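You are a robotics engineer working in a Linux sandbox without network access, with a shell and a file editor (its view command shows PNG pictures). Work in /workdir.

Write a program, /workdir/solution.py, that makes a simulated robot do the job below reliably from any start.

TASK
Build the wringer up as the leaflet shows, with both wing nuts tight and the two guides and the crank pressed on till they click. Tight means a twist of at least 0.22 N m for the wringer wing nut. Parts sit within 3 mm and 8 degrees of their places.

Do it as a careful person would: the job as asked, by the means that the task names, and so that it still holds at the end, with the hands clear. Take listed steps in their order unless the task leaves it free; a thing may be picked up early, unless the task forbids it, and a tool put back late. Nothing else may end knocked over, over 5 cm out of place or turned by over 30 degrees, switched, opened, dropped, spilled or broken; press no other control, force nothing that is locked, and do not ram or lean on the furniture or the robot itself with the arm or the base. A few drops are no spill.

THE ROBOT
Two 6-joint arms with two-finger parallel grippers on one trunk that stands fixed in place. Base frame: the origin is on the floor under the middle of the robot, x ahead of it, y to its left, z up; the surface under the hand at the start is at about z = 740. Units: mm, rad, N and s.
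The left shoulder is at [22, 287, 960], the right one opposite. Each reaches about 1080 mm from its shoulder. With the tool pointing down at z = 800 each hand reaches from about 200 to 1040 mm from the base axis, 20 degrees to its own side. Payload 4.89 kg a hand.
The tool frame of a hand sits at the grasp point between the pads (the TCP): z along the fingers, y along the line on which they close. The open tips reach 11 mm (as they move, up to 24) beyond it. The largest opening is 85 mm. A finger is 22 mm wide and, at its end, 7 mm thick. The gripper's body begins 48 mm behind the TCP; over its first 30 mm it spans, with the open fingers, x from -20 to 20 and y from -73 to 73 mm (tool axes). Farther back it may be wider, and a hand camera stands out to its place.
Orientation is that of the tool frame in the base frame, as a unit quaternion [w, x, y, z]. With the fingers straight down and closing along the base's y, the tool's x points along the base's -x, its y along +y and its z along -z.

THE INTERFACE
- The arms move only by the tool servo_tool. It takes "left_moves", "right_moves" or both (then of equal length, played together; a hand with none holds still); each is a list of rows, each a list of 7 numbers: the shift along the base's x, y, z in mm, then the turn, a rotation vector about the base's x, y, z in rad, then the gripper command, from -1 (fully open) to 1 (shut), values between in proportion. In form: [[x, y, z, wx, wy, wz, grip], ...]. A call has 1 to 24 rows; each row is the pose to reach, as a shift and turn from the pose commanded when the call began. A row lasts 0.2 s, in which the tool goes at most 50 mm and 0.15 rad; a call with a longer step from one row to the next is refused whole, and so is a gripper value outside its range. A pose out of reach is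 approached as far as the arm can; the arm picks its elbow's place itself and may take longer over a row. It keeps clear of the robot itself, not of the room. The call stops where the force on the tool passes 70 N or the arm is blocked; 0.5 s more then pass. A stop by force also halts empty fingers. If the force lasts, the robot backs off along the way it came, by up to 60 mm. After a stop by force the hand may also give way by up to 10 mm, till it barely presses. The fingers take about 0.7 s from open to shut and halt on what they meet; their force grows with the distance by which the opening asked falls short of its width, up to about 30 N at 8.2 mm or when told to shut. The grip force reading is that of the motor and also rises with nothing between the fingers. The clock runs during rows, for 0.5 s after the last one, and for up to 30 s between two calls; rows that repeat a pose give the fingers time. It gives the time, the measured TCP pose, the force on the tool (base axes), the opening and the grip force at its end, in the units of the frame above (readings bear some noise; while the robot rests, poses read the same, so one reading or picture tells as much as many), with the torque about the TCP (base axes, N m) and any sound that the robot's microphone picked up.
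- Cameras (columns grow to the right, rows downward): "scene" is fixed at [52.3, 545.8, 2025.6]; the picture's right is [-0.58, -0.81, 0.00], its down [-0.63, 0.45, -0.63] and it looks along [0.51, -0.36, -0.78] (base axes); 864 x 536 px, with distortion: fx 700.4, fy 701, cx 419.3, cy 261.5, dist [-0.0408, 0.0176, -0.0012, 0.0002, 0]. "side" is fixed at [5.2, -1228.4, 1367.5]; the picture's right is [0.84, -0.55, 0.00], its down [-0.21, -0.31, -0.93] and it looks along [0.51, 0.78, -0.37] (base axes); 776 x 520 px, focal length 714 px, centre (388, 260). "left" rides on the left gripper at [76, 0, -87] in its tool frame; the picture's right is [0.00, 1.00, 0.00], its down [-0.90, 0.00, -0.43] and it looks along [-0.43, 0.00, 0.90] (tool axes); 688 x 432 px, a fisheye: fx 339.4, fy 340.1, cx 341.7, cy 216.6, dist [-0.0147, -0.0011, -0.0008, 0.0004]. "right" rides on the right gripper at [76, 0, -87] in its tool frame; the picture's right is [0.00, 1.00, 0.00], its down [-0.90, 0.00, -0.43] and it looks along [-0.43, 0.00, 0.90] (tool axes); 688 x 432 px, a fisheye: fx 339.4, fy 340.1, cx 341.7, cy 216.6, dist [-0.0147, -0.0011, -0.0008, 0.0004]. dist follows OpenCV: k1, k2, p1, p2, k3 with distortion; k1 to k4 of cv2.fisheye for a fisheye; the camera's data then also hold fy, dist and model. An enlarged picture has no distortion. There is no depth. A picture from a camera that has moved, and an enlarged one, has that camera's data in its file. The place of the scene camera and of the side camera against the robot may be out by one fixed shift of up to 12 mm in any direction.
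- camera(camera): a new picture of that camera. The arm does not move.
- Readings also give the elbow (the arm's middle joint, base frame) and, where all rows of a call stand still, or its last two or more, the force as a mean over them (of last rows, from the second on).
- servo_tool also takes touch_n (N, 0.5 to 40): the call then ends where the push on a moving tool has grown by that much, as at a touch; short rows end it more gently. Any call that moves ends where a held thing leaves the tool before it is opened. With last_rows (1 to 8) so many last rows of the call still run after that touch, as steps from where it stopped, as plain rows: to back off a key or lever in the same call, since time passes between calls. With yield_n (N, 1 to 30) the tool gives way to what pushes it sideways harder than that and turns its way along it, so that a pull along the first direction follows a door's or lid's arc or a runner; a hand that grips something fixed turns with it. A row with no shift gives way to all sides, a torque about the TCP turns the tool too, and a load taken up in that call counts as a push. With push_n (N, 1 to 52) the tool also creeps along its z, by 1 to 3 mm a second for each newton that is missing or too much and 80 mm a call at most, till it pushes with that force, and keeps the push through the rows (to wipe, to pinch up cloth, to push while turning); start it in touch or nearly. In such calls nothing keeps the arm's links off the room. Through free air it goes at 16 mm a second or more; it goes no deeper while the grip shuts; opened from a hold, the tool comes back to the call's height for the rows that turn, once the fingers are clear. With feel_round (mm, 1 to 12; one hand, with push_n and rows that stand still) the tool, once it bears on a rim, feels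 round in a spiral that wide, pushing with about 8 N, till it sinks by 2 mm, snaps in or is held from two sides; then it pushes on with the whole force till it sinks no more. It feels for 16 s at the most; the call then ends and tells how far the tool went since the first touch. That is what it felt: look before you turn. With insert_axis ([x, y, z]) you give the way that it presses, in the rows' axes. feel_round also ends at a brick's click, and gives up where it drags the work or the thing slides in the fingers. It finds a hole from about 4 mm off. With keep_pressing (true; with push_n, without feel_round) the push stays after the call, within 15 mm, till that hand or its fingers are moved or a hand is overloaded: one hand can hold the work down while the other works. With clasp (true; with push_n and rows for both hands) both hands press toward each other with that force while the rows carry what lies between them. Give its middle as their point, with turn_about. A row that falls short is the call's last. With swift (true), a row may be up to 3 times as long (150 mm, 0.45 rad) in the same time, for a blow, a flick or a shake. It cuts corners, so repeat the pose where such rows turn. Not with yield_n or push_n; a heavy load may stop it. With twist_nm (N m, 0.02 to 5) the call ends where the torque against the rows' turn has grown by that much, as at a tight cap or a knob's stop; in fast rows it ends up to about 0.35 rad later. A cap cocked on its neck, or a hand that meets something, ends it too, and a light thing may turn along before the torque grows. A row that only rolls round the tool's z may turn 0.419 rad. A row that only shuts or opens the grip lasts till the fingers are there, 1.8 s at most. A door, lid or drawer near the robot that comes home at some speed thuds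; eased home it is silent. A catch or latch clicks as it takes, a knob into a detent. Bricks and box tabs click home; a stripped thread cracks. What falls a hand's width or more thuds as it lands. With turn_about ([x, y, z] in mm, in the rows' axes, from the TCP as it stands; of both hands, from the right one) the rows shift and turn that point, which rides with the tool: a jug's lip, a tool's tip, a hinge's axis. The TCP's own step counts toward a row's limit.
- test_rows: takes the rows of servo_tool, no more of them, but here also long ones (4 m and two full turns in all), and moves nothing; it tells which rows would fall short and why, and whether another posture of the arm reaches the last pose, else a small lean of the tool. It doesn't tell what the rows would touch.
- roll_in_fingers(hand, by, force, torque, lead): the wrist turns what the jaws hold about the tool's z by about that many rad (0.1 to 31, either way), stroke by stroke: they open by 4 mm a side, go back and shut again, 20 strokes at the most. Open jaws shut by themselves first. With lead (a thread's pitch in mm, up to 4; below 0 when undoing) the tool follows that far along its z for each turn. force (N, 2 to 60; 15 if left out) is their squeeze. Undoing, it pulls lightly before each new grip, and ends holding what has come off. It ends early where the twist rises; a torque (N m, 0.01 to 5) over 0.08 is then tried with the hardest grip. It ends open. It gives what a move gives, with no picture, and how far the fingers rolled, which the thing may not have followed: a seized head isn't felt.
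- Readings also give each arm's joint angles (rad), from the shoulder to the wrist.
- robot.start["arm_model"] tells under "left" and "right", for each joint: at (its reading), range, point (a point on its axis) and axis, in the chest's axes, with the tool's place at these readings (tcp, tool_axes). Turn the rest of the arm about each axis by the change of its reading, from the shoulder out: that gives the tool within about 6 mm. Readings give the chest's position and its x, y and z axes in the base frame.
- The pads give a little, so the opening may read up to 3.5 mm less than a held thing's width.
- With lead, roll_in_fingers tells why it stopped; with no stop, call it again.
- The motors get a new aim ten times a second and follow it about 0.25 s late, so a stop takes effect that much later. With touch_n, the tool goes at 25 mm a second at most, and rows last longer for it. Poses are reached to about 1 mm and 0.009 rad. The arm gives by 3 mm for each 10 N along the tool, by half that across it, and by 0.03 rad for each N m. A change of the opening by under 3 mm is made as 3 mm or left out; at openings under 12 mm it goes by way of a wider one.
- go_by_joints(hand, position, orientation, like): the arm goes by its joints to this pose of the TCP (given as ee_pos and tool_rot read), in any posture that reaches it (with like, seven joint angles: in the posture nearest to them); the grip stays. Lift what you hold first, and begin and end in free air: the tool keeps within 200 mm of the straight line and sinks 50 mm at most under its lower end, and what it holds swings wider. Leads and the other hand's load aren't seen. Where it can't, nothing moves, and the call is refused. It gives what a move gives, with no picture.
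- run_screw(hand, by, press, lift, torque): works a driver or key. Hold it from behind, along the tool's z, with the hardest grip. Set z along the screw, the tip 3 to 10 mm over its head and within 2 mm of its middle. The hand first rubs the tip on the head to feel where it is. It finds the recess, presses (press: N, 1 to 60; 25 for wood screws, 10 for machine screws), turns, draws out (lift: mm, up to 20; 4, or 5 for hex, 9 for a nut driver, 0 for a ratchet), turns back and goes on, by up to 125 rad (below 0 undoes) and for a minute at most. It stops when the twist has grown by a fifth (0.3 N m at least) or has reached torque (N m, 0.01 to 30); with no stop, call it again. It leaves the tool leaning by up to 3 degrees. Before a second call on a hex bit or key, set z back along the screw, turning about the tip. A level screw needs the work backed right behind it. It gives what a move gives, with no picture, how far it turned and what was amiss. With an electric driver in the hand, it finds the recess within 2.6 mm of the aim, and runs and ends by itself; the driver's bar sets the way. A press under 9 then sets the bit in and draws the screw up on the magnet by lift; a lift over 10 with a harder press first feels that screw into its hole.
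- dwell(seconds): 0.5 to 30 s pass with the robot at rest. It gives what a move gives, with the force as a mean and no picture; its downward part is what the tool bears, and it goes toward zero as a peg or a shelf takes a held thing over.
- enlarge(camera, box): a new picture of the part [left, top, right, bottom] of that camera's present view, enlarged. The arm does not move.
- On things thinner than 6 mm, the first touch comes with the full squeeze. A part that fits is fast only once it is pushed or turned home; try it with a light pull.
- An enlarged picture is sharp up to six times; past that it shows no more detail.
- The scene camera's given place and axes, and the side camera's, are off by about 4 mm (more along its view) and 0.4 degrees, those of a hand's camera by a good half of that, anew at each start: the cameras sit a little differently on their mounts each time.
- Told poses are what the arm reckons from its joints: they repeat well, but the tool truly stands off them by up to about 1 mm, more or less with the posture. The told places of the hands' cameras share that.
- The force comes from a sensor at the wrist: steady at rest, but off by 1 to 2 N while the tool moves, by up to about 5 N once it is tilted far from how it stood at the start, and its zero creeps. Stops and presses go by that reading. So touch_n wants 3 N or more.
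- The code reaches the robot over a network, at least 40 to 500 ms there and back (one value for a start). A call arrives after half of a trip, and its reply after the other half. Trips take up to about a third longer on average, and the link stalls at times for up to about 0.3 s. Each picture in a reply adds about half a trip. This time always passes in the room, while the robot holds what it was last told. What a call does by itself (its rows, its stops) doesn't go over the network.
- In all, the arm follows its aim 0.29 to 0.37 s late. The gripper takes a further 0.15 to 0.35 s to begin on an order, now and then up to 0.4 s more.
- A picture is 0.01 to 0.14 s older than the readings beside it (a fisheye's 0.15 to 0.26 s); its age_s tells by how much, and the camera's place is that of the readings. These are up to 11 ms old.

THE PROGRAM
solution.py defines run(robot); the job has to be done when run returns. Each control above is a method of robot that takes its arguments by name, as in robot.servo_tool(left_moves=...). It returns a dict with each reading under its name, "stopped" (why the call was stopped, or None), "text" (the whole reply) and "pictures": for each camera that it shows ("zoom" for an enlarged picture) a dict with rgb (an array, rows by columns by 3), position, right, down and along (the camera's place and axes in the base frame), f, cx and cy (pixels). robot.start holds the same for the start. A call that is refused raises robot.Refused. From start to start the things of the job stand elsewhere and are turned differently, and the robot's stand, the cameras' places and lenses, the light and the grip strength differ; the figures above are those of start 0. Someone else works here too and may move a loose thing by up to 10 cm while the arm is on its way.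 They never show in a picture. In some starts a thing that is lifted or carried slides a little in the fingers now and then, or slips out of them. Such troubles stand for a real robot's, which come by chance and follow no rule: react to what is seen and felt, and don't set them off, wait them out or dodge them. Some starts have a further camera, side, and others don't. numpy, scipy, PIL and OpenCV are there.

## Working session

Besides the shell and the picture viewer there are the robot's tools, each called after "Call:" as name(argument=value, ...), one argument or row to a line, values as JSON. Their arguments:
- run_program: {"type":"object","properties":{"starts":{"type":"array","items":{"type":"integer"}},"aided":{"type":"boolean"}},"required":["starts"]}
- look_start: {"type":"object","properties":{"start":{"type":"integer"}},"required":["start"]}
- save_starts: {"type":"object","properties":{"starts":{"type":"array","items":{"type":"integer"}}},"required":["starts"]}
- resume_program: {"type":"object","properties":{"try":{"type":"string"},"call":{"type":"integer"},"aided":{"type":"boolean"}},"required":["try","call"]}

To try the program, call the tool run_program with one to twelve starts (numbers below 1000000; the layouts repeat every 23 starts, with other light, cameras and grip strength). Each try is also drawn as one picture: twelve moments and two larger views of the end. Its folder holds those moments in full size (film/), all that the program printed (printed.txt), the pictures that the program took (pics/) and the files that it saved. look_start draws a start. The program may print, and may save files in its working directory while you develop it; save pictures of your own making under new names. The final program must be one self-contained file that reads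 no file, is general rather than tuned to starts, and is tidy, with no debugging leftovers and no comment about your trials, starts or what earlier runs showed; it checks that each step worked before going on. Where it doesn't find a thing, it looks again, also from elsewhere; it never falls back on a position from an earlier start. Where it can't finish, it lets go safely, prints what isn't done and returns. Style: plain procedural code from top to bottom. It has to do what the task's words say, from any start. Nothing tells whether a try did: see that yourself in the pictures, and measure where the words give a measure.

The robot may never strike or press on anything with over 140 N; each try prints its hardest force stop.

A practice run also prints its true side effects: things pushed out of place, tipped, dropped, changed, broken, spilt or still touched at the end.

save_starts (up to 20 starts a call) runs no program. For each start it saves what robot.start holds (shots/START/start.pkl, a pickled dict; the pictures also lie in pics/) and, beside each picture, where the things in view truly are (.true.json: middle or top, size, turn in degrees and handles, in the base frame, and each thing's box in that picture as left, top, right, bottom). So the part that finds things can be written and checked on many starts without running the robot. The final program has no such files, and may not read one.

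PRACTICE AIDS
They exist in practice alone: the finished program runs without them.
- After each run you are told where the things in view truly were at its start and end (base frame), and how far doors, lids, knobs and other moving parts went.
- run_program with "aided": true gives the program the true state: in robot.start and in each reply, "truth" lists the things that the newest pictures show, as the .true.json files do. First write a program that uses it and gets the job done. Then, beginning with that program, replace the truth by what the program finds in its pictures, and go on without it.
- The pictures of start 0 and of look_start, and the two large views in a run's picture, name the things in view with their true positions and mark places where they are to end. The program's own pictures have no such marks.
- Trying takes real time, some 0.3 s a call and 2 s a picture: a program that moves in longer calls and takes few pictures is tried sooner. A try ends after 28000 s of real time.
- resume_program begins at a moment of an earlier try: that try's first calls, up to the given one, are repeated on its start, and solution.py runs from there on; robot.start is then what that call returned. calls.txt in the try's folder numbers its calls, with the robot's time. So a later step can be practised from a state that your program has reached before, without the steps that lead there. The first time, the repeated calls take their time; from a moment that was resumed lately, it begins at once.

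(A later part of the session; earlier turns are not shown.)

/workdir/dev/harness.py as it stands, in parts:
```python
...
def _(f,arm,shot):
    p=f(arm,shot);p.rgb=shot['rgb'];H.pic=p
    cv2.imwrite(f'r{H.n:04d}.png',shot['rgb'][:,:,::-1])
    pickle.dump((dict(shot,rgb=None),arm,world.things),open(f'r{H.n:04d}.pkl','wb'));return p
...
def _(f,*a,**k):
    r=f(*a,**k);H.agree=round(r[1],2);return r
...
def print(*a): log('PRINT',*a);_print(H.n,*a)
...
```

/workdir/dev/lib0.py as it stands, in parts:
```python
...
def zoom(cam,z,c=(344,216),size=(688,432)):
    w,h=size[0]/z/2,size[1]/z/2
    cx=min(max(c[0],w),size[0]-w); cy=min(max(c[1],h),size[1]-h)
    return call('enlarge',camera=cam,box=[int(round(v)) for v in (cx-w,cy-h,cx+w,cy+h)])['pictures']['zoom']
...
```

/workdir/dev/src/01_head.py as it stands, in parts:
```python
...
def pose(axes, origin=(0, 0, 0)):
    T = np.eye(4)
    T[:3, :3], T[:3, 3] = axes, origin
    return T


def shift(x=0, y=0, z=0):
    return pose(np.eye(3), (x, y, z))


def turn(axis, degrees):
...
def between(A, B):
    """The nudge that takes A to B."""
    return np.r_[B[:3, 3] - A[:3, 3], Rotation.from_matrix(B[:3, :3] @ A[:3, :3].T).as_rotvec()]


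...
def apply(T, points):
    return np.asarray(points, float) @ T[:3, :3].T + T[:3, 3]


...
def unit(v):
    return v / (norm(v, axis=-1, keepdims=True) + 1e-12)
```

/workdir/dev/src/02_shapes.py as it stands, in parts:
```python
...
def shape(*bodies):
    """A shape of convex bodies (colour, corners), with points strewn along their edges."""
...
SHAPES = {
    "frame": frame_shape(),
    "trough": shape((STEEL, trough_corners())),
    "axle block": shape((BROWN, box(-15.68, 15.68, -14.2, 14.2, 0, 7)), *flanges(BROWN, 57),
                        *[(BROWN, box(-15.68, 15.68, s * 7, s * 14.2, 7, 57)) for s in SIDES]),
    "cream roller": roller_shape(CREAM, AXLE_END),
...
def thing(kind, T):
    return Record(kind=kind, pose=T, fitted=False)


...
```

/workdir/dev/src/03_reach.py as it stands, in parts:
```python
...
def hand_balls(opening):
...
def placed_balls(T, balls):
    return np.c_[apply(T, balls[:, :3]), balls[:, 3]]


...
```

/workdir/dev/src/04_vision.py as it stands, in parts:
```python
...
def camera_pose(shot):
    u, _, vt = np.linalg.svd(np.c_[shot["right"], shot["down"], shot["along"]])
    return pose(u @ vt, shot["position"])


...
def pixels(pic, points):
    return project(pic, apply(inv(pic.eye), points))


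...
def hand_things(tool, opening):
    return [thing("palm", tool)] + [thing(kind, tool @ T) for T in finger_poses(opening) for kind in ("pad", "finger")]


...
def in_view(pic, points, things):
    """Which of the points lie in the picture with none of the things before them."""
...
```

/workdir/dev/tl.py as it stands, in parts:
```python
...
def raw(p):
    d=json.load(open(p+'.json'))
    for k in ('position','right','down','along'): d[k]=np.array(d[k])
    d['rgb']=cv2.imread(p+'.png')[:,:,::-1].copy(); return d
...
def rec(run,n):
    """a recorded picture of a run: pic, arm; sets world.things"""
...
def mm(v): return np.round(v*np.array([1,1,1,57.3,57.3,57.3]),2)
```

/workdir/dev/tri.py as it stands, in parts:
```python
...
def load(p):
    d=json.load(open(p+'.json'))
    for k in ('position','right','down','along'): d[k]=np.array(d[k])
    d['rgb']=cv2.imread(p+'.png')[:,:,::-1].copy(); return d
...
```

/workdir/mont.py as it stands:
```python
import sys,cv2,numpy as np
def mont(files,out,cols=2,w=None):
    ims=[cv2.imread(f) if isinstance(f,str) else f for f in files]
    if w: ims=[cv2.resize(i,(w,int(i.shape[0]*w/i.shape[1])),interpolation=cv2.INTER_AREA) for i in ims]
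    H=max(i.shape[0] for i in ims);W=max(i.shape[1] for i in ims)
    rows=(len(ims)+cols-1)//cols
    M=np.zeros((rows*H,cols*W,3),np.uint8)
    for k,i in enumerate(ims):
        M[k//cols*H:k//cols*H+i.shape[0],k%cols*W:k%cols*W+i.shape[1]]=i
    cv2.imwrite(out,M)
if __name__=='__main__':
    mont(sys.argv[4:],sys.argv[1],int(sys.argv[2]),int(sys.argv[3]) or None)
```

View /workdir/pics/m1.png

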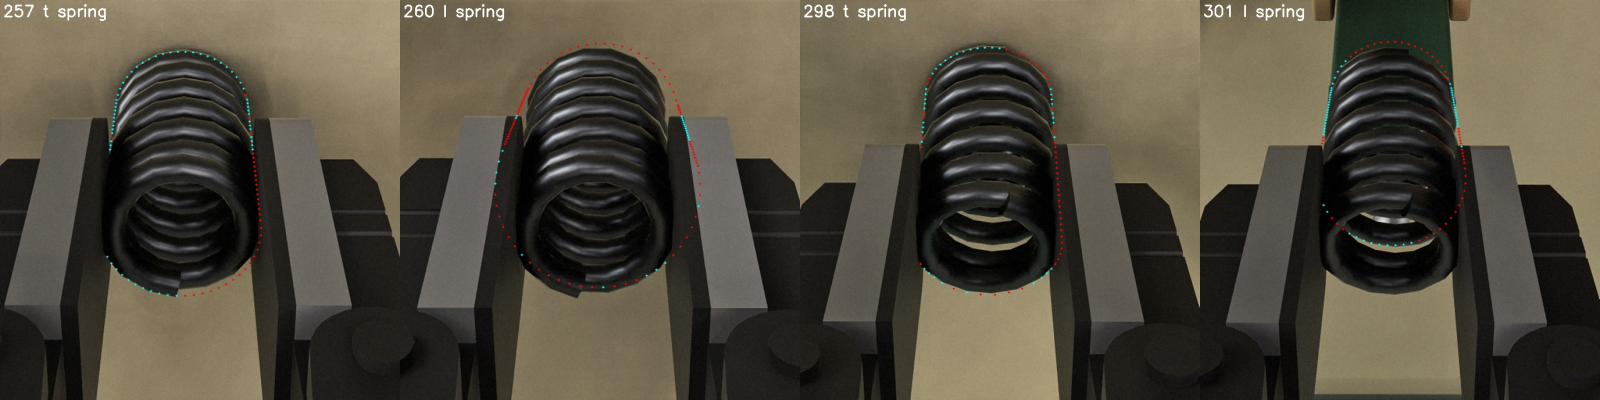

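```bash
cd /workdir/dev; cat > t6.py <<'E'
from tl import *
def pairs():
    for d in sorted(glob.glob('/workdir/runs/01[5-9]_*')+glob.glob('/workdir/runs/0[2-9]*')):
        run=(int(d.split('/')[-1][:3]),int(d.split('start')[1]));t=None
        for f in sorted(glob.glob(d+'/v*_[tl].jpg')):
            n=int(f[-10:-6])
            if f[-5]=='t': t=n
            elif t: yield run,t,n
def texture(pic):
    gx,gy=(cv2.Sobel(cv2.GaussianBlur(pic.lab,(0,0),pic.f/900),-1,*o)*pic.f/8000 for o in((1,0),(0,1)))
    return np.dstack([(gx*gx-gy*gy).sum(2),2*(gx*gy).sum(2)])/((gx*gx+gy*gy).sum(2)[...,None]+.5)
def sample(pic,tx,P): return cv2.remap(tx.astype(np.float32),pixels(pic,P).astype(np.float32),None,cv2.INTER_LINEAR).ravel()
if __name__=='__main__':
  for run,t,n in pairs():
    p0,a0=rec(run,t);p1,a1=rec(run,n);L=a1.load;form=SHAPES[L.kind]
    G=inv(p0.eye)@a0.tool@L.grip
    P=form.points[in_view(p0,apply(p0.eye@G,form.points),[thing(L.kind,p0.eye@G)]+hand_things(p0.tool,p0.opening))]
    P=apply(G,P)[:,None]+np.array([(x,y,0) for x in np.arange(-1,1.1,.33) for y in np.arange(-1,1.1,.33)])
    t0,t1=texture(p0),texture(p1);r=unit(sample(p0,t0,apply(p0.eye,P)))
    sc=lambda v:r@unit(sample(p1,t1,apply(p1.eye,P+v)))
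    g=np.arange(-1.2,1.21,.1);S=np.array([[sc(np.array([x,y,0])) for y in g] for x in g]);i,j=np.unravel_index(S.argmax(),S.shape)
    dn=-p0.eye[2,:3];Z=np.arange(0,16,.25);s=np.array([sc(dn*z) for z in Z])
    print(run,n,L.kind[:6],'zero %.2f best xy %.1f %.1f %.2f | sunk %.2f %.2f other %.2f'%(s[0],g[i],g[j],S.max(),Z[s.argmax()],s.max(),s[abs(Z-Z[s.argmax()])>2.5].max()),mm(between(inv(a0.tool)@p0.eye,inv(a1.tool)@p1.eye))[3:])
E
python3 t6.py
```

```text
(15, 52) 99 yoke zero 0.89 best xy 0.0 0.0 0.89 | sunk 0.00 0.89 other 0.62 [-0.05  0.11  0.01]
(15, 52) 117 wing n zero 0.76 best xy 0.0 0.1 0.76 | sunk 0.00 0.76 other 0.19 [-0.18  0.05 -0.05]
(17, 52) 100 yoke zero 0.88 best xy 0.0 0.0 0.88 | sunk 0.00 0.88 other 0.63 [-0.01  0.17 -0.01]
(17, 52) 119 wing n zero 0.81 best xy 0.0 0.0 0.81 | sunk 0.00 0.81 other 0.25 [-0.18 -0.07  0.  ]
(17, 52) 136 wing n zero 0.77 best xy 0.0 0.0 0.77 | sunk 0.00 0.77 other 0.21 [-0.05  0.07  0.02]
(17, 52) 173 wing n zero 0.77 best xy 0.0 0.0 0.77 | sunk 0.00 0.77 other 0.25 [-0.12 -0.06 -0.08]
(17, 52) 190 wing n zero 0.75 best xy 0.0 0.0 0.75 | sunk 0.00 0.75 other 0.19 [-0.02  0.   -0.12]
(18, 52) 119 wing n zero 0.80 best xy 0.0 0.0 0.80 | sunk 0.00 0.80 other 0.25 [-0.07  0.06 -0.01]
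(18, 52) 136 wing n zero 0.80 best xy 0.0 0.0 0.80 | sunk 0.00 0.80 other 0.17 [-0.01  0.01 -0.06]
(18, 52) 165 wing n zero 0.76 best xy 0.0 0.0 0.76 | sunk 0.00 0.76 other 0.26 [-0.03 -0.   -0.05]
(18, 52) 182 wing n zero 0.75 best xy 0.0 0.0 0.75 | sunk 0.00 0.75 other 0.17 [-0.06 -0.04  0.12]
(18, 52) 212 feed b zero 0.92 best xy 0.0 0.0 0.92 | sunk 0.00 0.92 other 0.68 [-0.05  0.1   0.03]
(19, 18) 100 trough zero 0.41 best xy 1.2 1.2 0.62 | sunk 12.25 0.78 other 0.77 [0.07 0.02 0.06]
(19, 18) 138 axle b zero 0.88 best xy 0.0 0.0 0.88 | sunk 0.00 0.88 other 0.53 [ 0.06  0.01 -0.03]
(19, 18) 159 axle b zero 0.47 best xy -0.1 -1.2 0.49 | sunk 4.75 0.82 other 0.53 [-0.1   0.07 -0.08]
(19, 18) 181 cream  zero 0.48 best xy -0.9 0.0 0.54 | sunk 5.00 0.73 other 0.56 [ 0.01  0.13 -0.03]
(19, 18) 202 red ro zero 0.42 best xy 1.2 0.1 0.55 | sunk 7.00 0.79 other 0.66 [ 0.12  0.01 -0.06]
(19, 18) 221 pressu zero 0.87 best xy 0.0 0.0 0.87 | sunk 0.00 0.87 other 0.59 [0.01 0.04 0.03]
(19, 18) 242 pressu zero 0.82 best xy 0.0 0.0 0.82 | sunk 0.00 0.82 other 0.45 [ 0.01  0.1  -0.02]
(19, 18) 260 spring zero 0.76 best xy -0.1 0.0 0.76 | sunk 0.00 0.76 other 0.67 [-0.06 -0.05 -0.06]
(19, 18) 282 spring zero 0.87 best xy 0.0 0.0 0.87 | sunk 0.00 0.87 other 0.67 [ 0.05 -0.03  0.05]
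(19, 18) 301 spring zero 0.84 best xy 0.0 0.0 0.84 | sunk 0.00 0.84 other 0.60 [ 0.12  0.04 -0.01]
(19, 52) 103 trough zero 0.90 best xy 0.0 0.2 0.91 | sunk 0.00 0.90 other 0.78 [-0.01 -0.04  0.13]
(19, 52) 123 axle b zero 0.91 best xy 0.0 0.0 0.91 | sunk 0.00 0.91 other 0.51 [-0.03  0.04  0.05]
(19, 52) 143 axle b zero 0.85 best xy 0.0 0.0 0.85 | sunk 0.00 0.85 other 0.49 [ 0.02 -0.06 -0.12]
(19, 52) 163 cream  zero 0.87 best xy 0.0 0.0 0.87 | sunk 0.00 0.87 other 0.53 [-0.06 -0.07 -0.01]
(19, 52) 182 red ro zero 0.96 best xy 0.0 0.0 0.96 | sunk 0.00 0.96 other 0.70 [-0.    0.05 -0.  ]
(19, 52) 201 pressu zero 0.86 best xy 0.0 0.0 0.86 | sunk 0.00 0.86 other 0.51 [0.1  0.01 0.08]
(19, 52) 220 pressu zero 0.83 best xy -0.1 0.0 0.84 | sunk 0.00 0.83 other 0.47 [0.04 0.05 0.01]
(19, 52) 239 spring zero 0.89 best xy 0.0 0.0 0.89 | sunk 0.00 0.89 other 0.64 [ 0.01  0.01 -0.02]
(19, 52) 257 spring zero 0.91 best xy 0.0 0.0 0.91 | sunk 0.00 0.91 other 0.69 [-0.03 -0.    0.11]
(19, 52) 279 yoke zero 0.87 best xy 0.0 0.0 0.87 | sunk 0.00 0.87 other 0.47 [ 0.01 -0.02  0.1 ]
(19, 52) 300 wing n zero 0.81 best xy 0.0 0.0 0.81 | sunk 0.00 0.81 other 0.30 [-0.25  0.06 -0.06]
(19, 52) 316 wing n zero 0.76 best xy 0.0 0.0 0.76 | sunk 0.00 0.76 other 0.19 [-0.05 -0.03 -0.17]
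(19, 52) 360 wing n zero 0.79 best xy 0.0 0.0 0.79 | sunk 0.00 0.79 other 0.28 [-0.01 -0.04 -0.05]
(19, 52) 377 wing n zero 0.75 best xy 0.0 0.0 0.75 | sunk 0.00 0.75 other 0.18 [ 0.12 -0.07  0.03]
(19, 52) 433 feed b zero 0.91 best xy 0.0 0.0 0.91 | sunk 0.00 0.91 other 0.67 [ 0.03 -0.09  0.02]
(19, 52) 459 guide zero 0.76 best xy 0.0 0.0 0.76 | sunk 0.00 0.76 other 0.30 [ 0.01 -0.11 -0.03]
(19, 52) 476 guide zero 0.83 best xy 0.0 0.0 0.83 | sunk 0.00 0.83 other 0.26 [ 0.02  0.12 -0.05]
(19, 52) 528 guide zero 0.71 best xy 0.0 0.0 0.71 | sunk 0.00 0.71 other 0.58 [ 0.02  0.09 -0.11]
(19, 52) 545 guide zero 0.79 best xy 0.0 0.0 0.79 | sunk 0.00 0.79 other 0.26 [-0.04  0.04  0.05]
(19, 52) 606 crank zero 0.83 best xy 0.0 0.0 0.83 | sunk 0.00 0.83 other 0.53 [ 0.09 -0.04  0.02]
```

```bash
cd /workdir/dev; cat > t7.py <<'E'
from t6 import *
from scipy.optimize import minimize
import time
for run,t,n in pairs():
    if run!=(19,18) or n not in (100,159,181,202,260): continue
    p0,a0=rec(run,t);p1,a1=rec(run,n);L=a1.load;form=SHAPES[L.kind]
    G=inv(p0.eye)@a0.tool@L.grip
    P=form.points[in_view(p0,apply(p0.eye@G,form.points),[thing(L.kind,p0.eye@G)]+hand_things(p0.tool,p0.opening))]
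    P=apply(G,P)[:,None]+np.array([(x,y,0) for x in np.arange(-1,1.1,.33) for y in np.arange(-1,1.1,.33)])
    t0,t1=texture(p0),texture(p1);r=unit(sample(p0,t0,apply(p0.eye,P)));Q=apply(p1.eye,P);A=a1.tool@shift(z=15)
    sc=lambda x:r@unit(sample(p1,t1,apply(shift(z=-x[0])@A@shift(x[1])@turn('y',x[2])@inv(A),Q)))
    Z=np.arange(0,16,.5);s=np.array([sc((z,0,0)) for z in Z]);print(L.kind,len(P),round(p0.f),round(p1.f),a0.tool[2,:3],a1.tool[2,:3],(s*100).round().astype(int))
    for z in (2,5,8,12):
        t_=time.time();m=minimize(lambda x:.002*(x[1]**2+x[2]**2)-sc(x),(z,0,0),method='Nelder-Mead',options=dict(initial_simplex=np.vstack([np.zeros(3),np.eye(3)])+(z,0,0),xatol=.05,fatol=.001));print('  ',m.x,round(-m.fun,3),m.nfev,round(time.time()-t_,2))
E
python3 t7.py; cd ../runs/019_start18;  python3 ../../mont.py ../../pics/m1.png 4 400 $(ls v*_t.jpg | head -1) v0100_l.jpg v0198_t.jpg v0202_l.jpg
```

```text
trough 160 376 376 [ 0. -0. -1.] [ 0.  0. -1.] [41 47 52 56 61 65 69 72 75 77 77 77 77 77 76 75 74 73 72 73 74 75 76 77 78 78 77 76 74 72 69 67]
   [ 6.21 -2.2  -0.83] 0.805 54 0.02
   [ 5.78 -0.62 -1.11] 0.824 51 0.02
   [ 7.71 -0.07  1.77] 0.793 42 0.02
   [12.39  0.27  0.23] 0.783 35 0.01
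axle block 446 1075 1068 [-0.09 -0.   -1.  ] [-0.09 -0.01 -1.  ] [47 48 49 51 53 56 60 65 72 79 81 71 61 55 52 50 47 46 45 43 43 42 42 44 46 47 47 45 44 42 40 39]
   [ 4.97 -0.1  -0.34] 0.838 58 0.05
   [ 4.95 -0.11 -0.33] 0.838 44 0.04
   [ 4.97 -0.12 -0.33] 0.838 54 0.05
   [12.88  0.45 -1.07] 0.484 53 0.05
cream roller 867 376 376 [-0.  0. -1.] [-0.  0. -1.] [48 50 50 52 54 58 63 67 70 72 73 72 69 65 61 55 50 45 39 34 29 26 22 19 17 15 13 12 11 10 10  9]
   [ 2.6  -0.17 -2.02] 0.74 56 0.09
   [ 4.66 -0.07 -0.34] 0.734 40 0.06
   [ 4.66 -0.07 -0.34] 0.734 68 0.11
   [ 4.68 -0.1  -0.3 ] 0.734 75 0.12
red roller 885 376 376 [ 0. -0. -1.] [ 0.  0. -1.] [42 44 45 46 48 51 55 59 62 66 69 73 76 78 79 78 77 74 71 67 64 60 57 54 50 46 43 39 36 33 30 27]
   [ 7.18 -0.09  0.37] 0.79 79 0.14
   [ 7.18 -0.1   0.4 ] 0.79 59 0.1
   [ 7.2  -0.08  0.41] 0.79 53 0.09
   [ 7.19 -0.1   0.41] 0.79 81 0.13
spring 511 1742 1782 [-0. -0. -1.] [ 0. -0. -1.] [76 73 71 68 68 67 66 65 63 62 62 61 59 58 56 55 55 54 53 52 52 51 50 48 47 46 45 45 44 43 43 42]
   [ 0.27 -0.17 -0.29] 0.762 76 0.07
   [ 0.35 -0.21 -0.15] 0.762 79 0.08
   [ 0.28 -0.16 -0.18] 0.762 114 0.11
   [ 0.23 -0.15 -0.31] 0.762 84 0.08[ WARN:0@0.012] global loadsave.cpp:275 findDecoder imread_('v0198_t.jpg'): can't open/read file: check file path/integrity
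Traceback (most recent call last):
  File "/workdir/runs/019_start18/../../mont.py", line 12, in <module>
    mont(sys.argv[4:],sys.argv[1],int(sys.argv[2]),int(sys.argv[3]) or None)
    ~~~~^^^^^^^^^^^^^^^^^^^^^^^^^^^^^^^^^^^^^^^^^^^^^^^^^^^^^^^^^^^^^^^^^^^^
  File "/workdir/runs/019_start18/../../mont.py", line 4, in mont
    if w: ims=[cv2.resize(i,(w,int(i.shape[0]*w/i.shape[1])),interpolation=cv2.INTER_AREA) for i in ims]
                                   ^^^^^^^
AttributeError: 'NoneType' object has no attribute 'shape'
```

View /workdir/pics/m1.png

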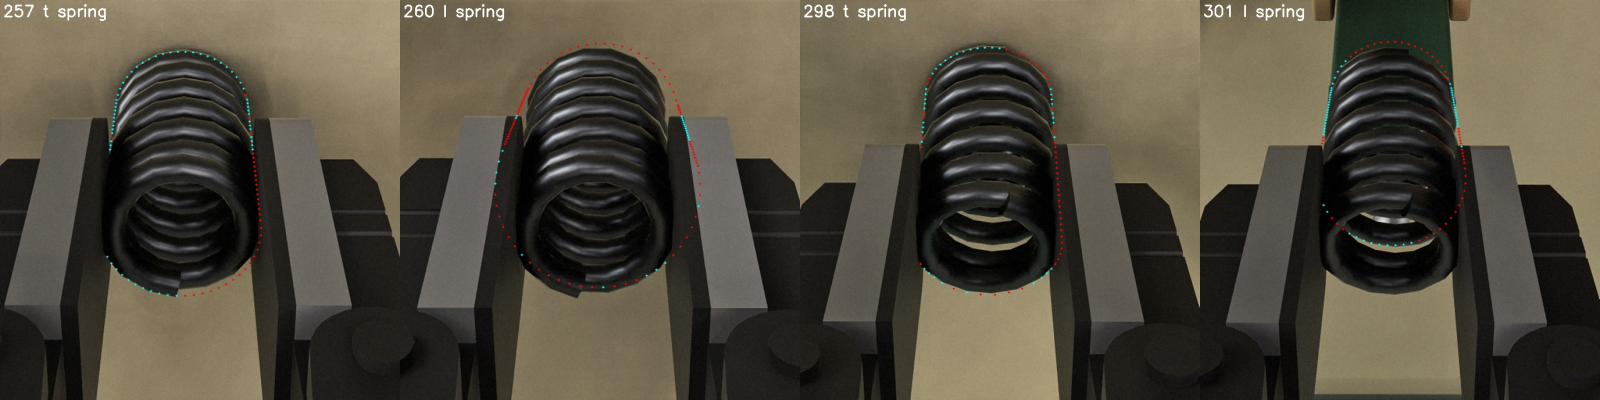

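```bash
cd /workdir/dev; cat > t7.py <<'E'
from t6 import *
def tex(pic,sig,wide,eps,pw):
    sc=pic.f/115
    gx,gy=(cv2.Sobel(cv2.GaussianBlur(pic.lab,(0,0),sig*sc),-1,*o)*sc/8 for o in((1,0),(0,1)))
    en=(gx*gx+gy*gy).sum(2)+1e-6
    w=(en/(cv2.GaussianBlur(en,(0,0),wide*sc)+eps))**pw
    f=np.dstack([(gx*gx-gy*gy).sum(2),2*(gx*gy).sum(2)])*(w/en)[...,None]
    return f-cv2.GaussianBlur(f,(0,0),wide*sc)
R={}
for run,t,n in pairs():
    if run[0]!=19: continue
    p0,a0=rec(run,t);p1,a1=rec(run,n);L=a1.load;form=SHAPES[L.kind]
    G=inv(p0.eye)@a0.tool@L.grip
    P=form.points[in_view(p0,apply(p0.eye@G,form.points),[thing(L.kind,p0.eye@G)]+hand_things(p0.tool,p0.opening))]
    P=apply(G,P)[:,None]+np.array([(x,y,0) for x in np.arange(-1,1.1,.33) for y in np.arange(-1,1.1,.33)])
    o=[]
    for par in((.2,1.5,4,.5),(.35,1.5,4,.5),(.35,2.5,1,.5),(.35,1.5,1,1)):
        t0,t1=tex(p0,*par),tex(p1,*par);r=unit(sample(p0,t0,apply(p0.eye,P)));Q=apply(p1.eye,P)
        Z=np.arange(0,16,.25);s=np.array([r@unit(sample(p1,t1,Q-(0,0,z))) for z in Z])
        o.append('%5.2f %.2f %.2f'%(Z[s.argmax()],s.max(),s[abs(Z-Z[s.argmax()])>2].max()))
    print(run[1],n,L.kind[:5],*o,sep=' | ')
E
python3 t7.py
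```

```text
18 | 100 | troug |  7.00 0.36 0.27 |  7.00 0.34 0.27 |  7.25 0.35 0.32 |  7.25 0.27 0.22
18 | 138 | axle  |  0.00 0.88 0.40 |  0.00 0.88 0.42 |  0.00 0.88 0.45 |  0.00 0.88 0.44
18 | 159 | axle  |  4.75 0.82 0.48 |  4.75 0.84 0.52 |  4.75 0.84 0.55 |  4.75 0.83 0.52
18 | 181 | cream |  5.00 0.56 0.27 |  5.00 0.57 0.31 |  5.00 0.58 0.37 |  5.00 0.65 0.30
18 | 202 | red r |  7.00 0.58 0.35 |  7.00 0.60 0.40 |  7.00 0.62 0.45 |  7.00 0.67 0.37
18 | 221 | press |  0.00 0.87 0.48 |  0.00 0.87 0.51 |  0.00 0.88 0.56 |  0.00 0.85 0.49
18 | 242 | press |  0.00 0.80 0.33 |  0.00 0.79 0.32 |  0.00 0.80 0.35 |  0.00 0.76 0.35
18 | 260 | sprin |  0.00 0.47 0.15 |  0.00 0.57 0.16 |  0.00 0.60 0.16 |  0.00 0.56 0.20
18 | 282 | sprin |  0.00 0.72 0.21 |  0.00 0.69 0.16 |  0.00 0.71 0.21 |  0.00 0.65 0.12
18 | 301 | sprin |  0.00 0.80 0.39 |  0.00 0.83 0.41 |  0.00 0.84 0.42 |  0.00 0.82 0.42
52 | 103 | troug |  0.00 0.55 0.15 |  0.00 0.53 0.13 |  0.00 0.59 0.20 |  0.00 0.46 0.12
52 | 123 | axle  |  0.00 0.91 0.43 |  0.00 0.91 0.44 |  0.00 0.92 0.45 |  0.00 0.91 0.52
52 | 143 | axle  |  0.00 0.84 0.39 |  0.00 0.84 0.40 |  0.00 0.87 0.43 |  0.00 0.83 0.43
52 | 163 | cream |  0.00 0.64 0.16 |  0.00 0.65 0.21 |  0.00 0.69 0.28 |  0.00 0.76 0.17
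52 | 182 | red r |  0.00 0.80 0.29 |  0.00 0.82 0.33 |  0.00 0.83 0.42 |  0.00 0.87 0.30
52 | 201 | press |  0.00 0.84 0.40 |  0.00 0.83 0.40 |  0.00 0.84 0.44 |  0.00 0.81 0.43
52 | 220 | press |  0.00 0.78 0.37 |  0.00 0.76 0.37 |  0.00 0.77 0.40 |  0.00 0.75 0.37
52 | 239 | sprin |  0.00 0.80 0.29 |  0.00 0.80 0.27 |  0.00 0.80 0.28 |  0.00 0.77 0.26
52 | 257 | sprin |  0.00 0.83 0.25 |  0.00 0.82 0.20 |  0.00 0.82 0.21 |  0.00 0.79 0.15
52 | 279 | yoke |  0.00 0.77 0.08 |  0.00 0.77 0.09 |  0.00 0.79 0.23 |  0.00 0.76 0.01
52 | 300 | wing  |  0.00 0.74 0.20 |  0.25 0.67 0.20 |  0.25 0.67 0.20 |  0.25 0.56 0.14
52 | 316 | wing  |  0.00 0.79 0.14 |  0.00 0.76 0.13 |  0.00 0.76 0.16 |  0.00 0.75 0.13
52 | 360 | wing  |  0.00 0.71 0.26 |  0.25 0.61 0.28 |  0.25 0.60 0.30 |  0.25 0.47 0.24
52 | 377 | wing  |  0.00 0.76 0.11 |  0.00 0.71 0.09 |  0.00 0.72 0.11 |  0.00 0.72 0.07
52 | 433 | feed  |  0.00 0.88 0.27 |  0.00 0.89 0.32 |  0.00 0.90 0.42 |  0.00 0.89 0.25
52 | 459 | guide |  0.00 0.64 0.17 |  0.00 0.62 0.14 |  0.00 0.67 0.28 |  0.00 0.56 0.12
52 | 476 | guide |  0.00 0.79 0.08 |  0.00 0.81 0.07 |  0.00 0.80 0.08 |  0.00 0.78 0.07
52 | 528 | guide |  0.00 0.74 0.16 |  0.00 0.72 0.17 |  0.00 0.77 0.16 |  0.00 0.77 0.15
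52 | 545 | guide |  0.00 0.74 0.13 |  0.00 0.72 0.10 |  0.00 0.74 0.13 |  0.00 0.72 0.13
52 | 606 | crank |  0.00 0.72 0.35 |  0.00 0.75 0.43 |  0.00 0.77 0.47 |  0.00 0.74 0.35
```

```bash
cd /workdir/dev; cat > t8.py <<'E'
from tl import *
d='/workdir/runs/019_start52/pics/'
fs=[f for f in sorted(glob.glob(d+'*zoom.json')) if abs(json.load(open(f))['position'][1]+1228)<60]
print([f[-13:-10] for f in fs])
ims=[]
for n in sys.argv[1:]:
    s=raw(d+n+'_zoom');im=s['rgb'][:,:,::-1].copy();E=camera_pose(s)
    for h in('left','right'):
        q=s[h+'_tool_rot'];T=pose(Rotation.from_quat(q[1:]+q[:1]).as_matrix(),s[h+'_ee_pos'])
        B=placed_balls(inv(E)@T,hand_balls(round(s[h+'_opening'])));m=np.zeros(im.shape[:2],np.uint8)
        for x,y,z,r in B: cv2.circle(m,(int(x/z*s['f']+s['cx']),int(y/z*s['f']+s['cy'])),int(r/z*s['f']+.5),1,-1)
        cv2.drawContours(im,cv2.findContours(m,cv2.RETR_LIST,cv2.CHAIN_APPROX_NONE)[0],-1,(0,255,255),1)
    ims.append(cv2.resize(im,(776,520)))
cv2.imwrite('../pics/m1.png',np.vstack([np.hstack(ims[i:i+2]) for i in range(0,len(ims),2)]))
E
python3 t8.py 514 511 698 331
```

```text
[]Traceback (most recent call last):
  File "/workdir/dev/t8.py", line 9, in <module>
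    q=s[h+'_tool_rot'];T=pose(Rotation.from_quat(q[1:]+q[:1]).as_matrix(),s[h+'_ee_pos'])
      ~^^^^^^^^^^^^^^^
KeyError: 'left_tool_rot'
```

View /workdir/pics/m1.png

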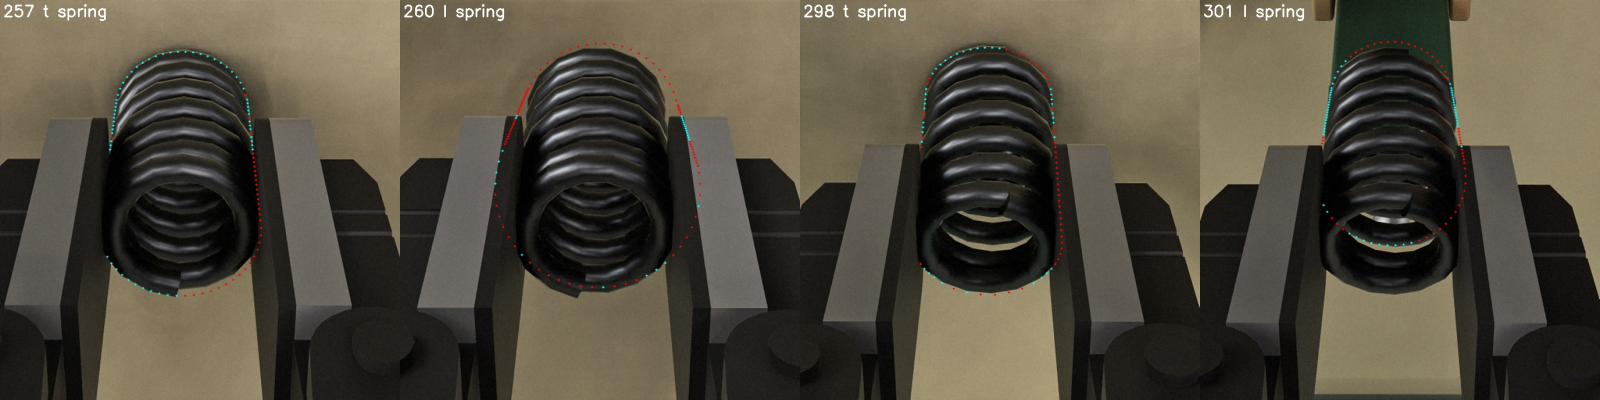

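```bash
cd /workdir/runs/019_start52; rm ../../pics/m1.png; cat pics/514_zoom.json; echo; cat pics/000_side.json | head -c 300; echo; sed -n '511,516p' calls.txt | cut -c1-250; python3 ../../mont.py ../../pics/m1.png 2 776 v0514_s.jpg v0698_s.jpg v0511_s.jpg v0592_s.jpg
```

```text
{"position": [681.2, -193.4, 971.9], "right": [0.8713, 0.4908, -0.007], "down": [0.3825, -0.6877, -0.6171], "along": [-0.3076, 0.5349, -0.7869], "f": 1949.3, "cx": 328.6, "cy": -464.3, "age_s": 0.19}
{"position": [156.4, -1020.7, 1322.0], "right": [0.8278, -0.5611, 0.0], "down": [-0.2434, -0.3591, -0.901], "along": [0.5055, 0.7458, -0.4338], "f": 685.1, "cx": 388.0, "cy": 260.0, "age_s": 0.093}
511 1297.0 s enlarge
512 1297.1 s enlarge
513 1300.7 s dwell
514 1300.8 s enlarge
515 1308.6 s servo_tool
516 1310.3 s servo_tool
```

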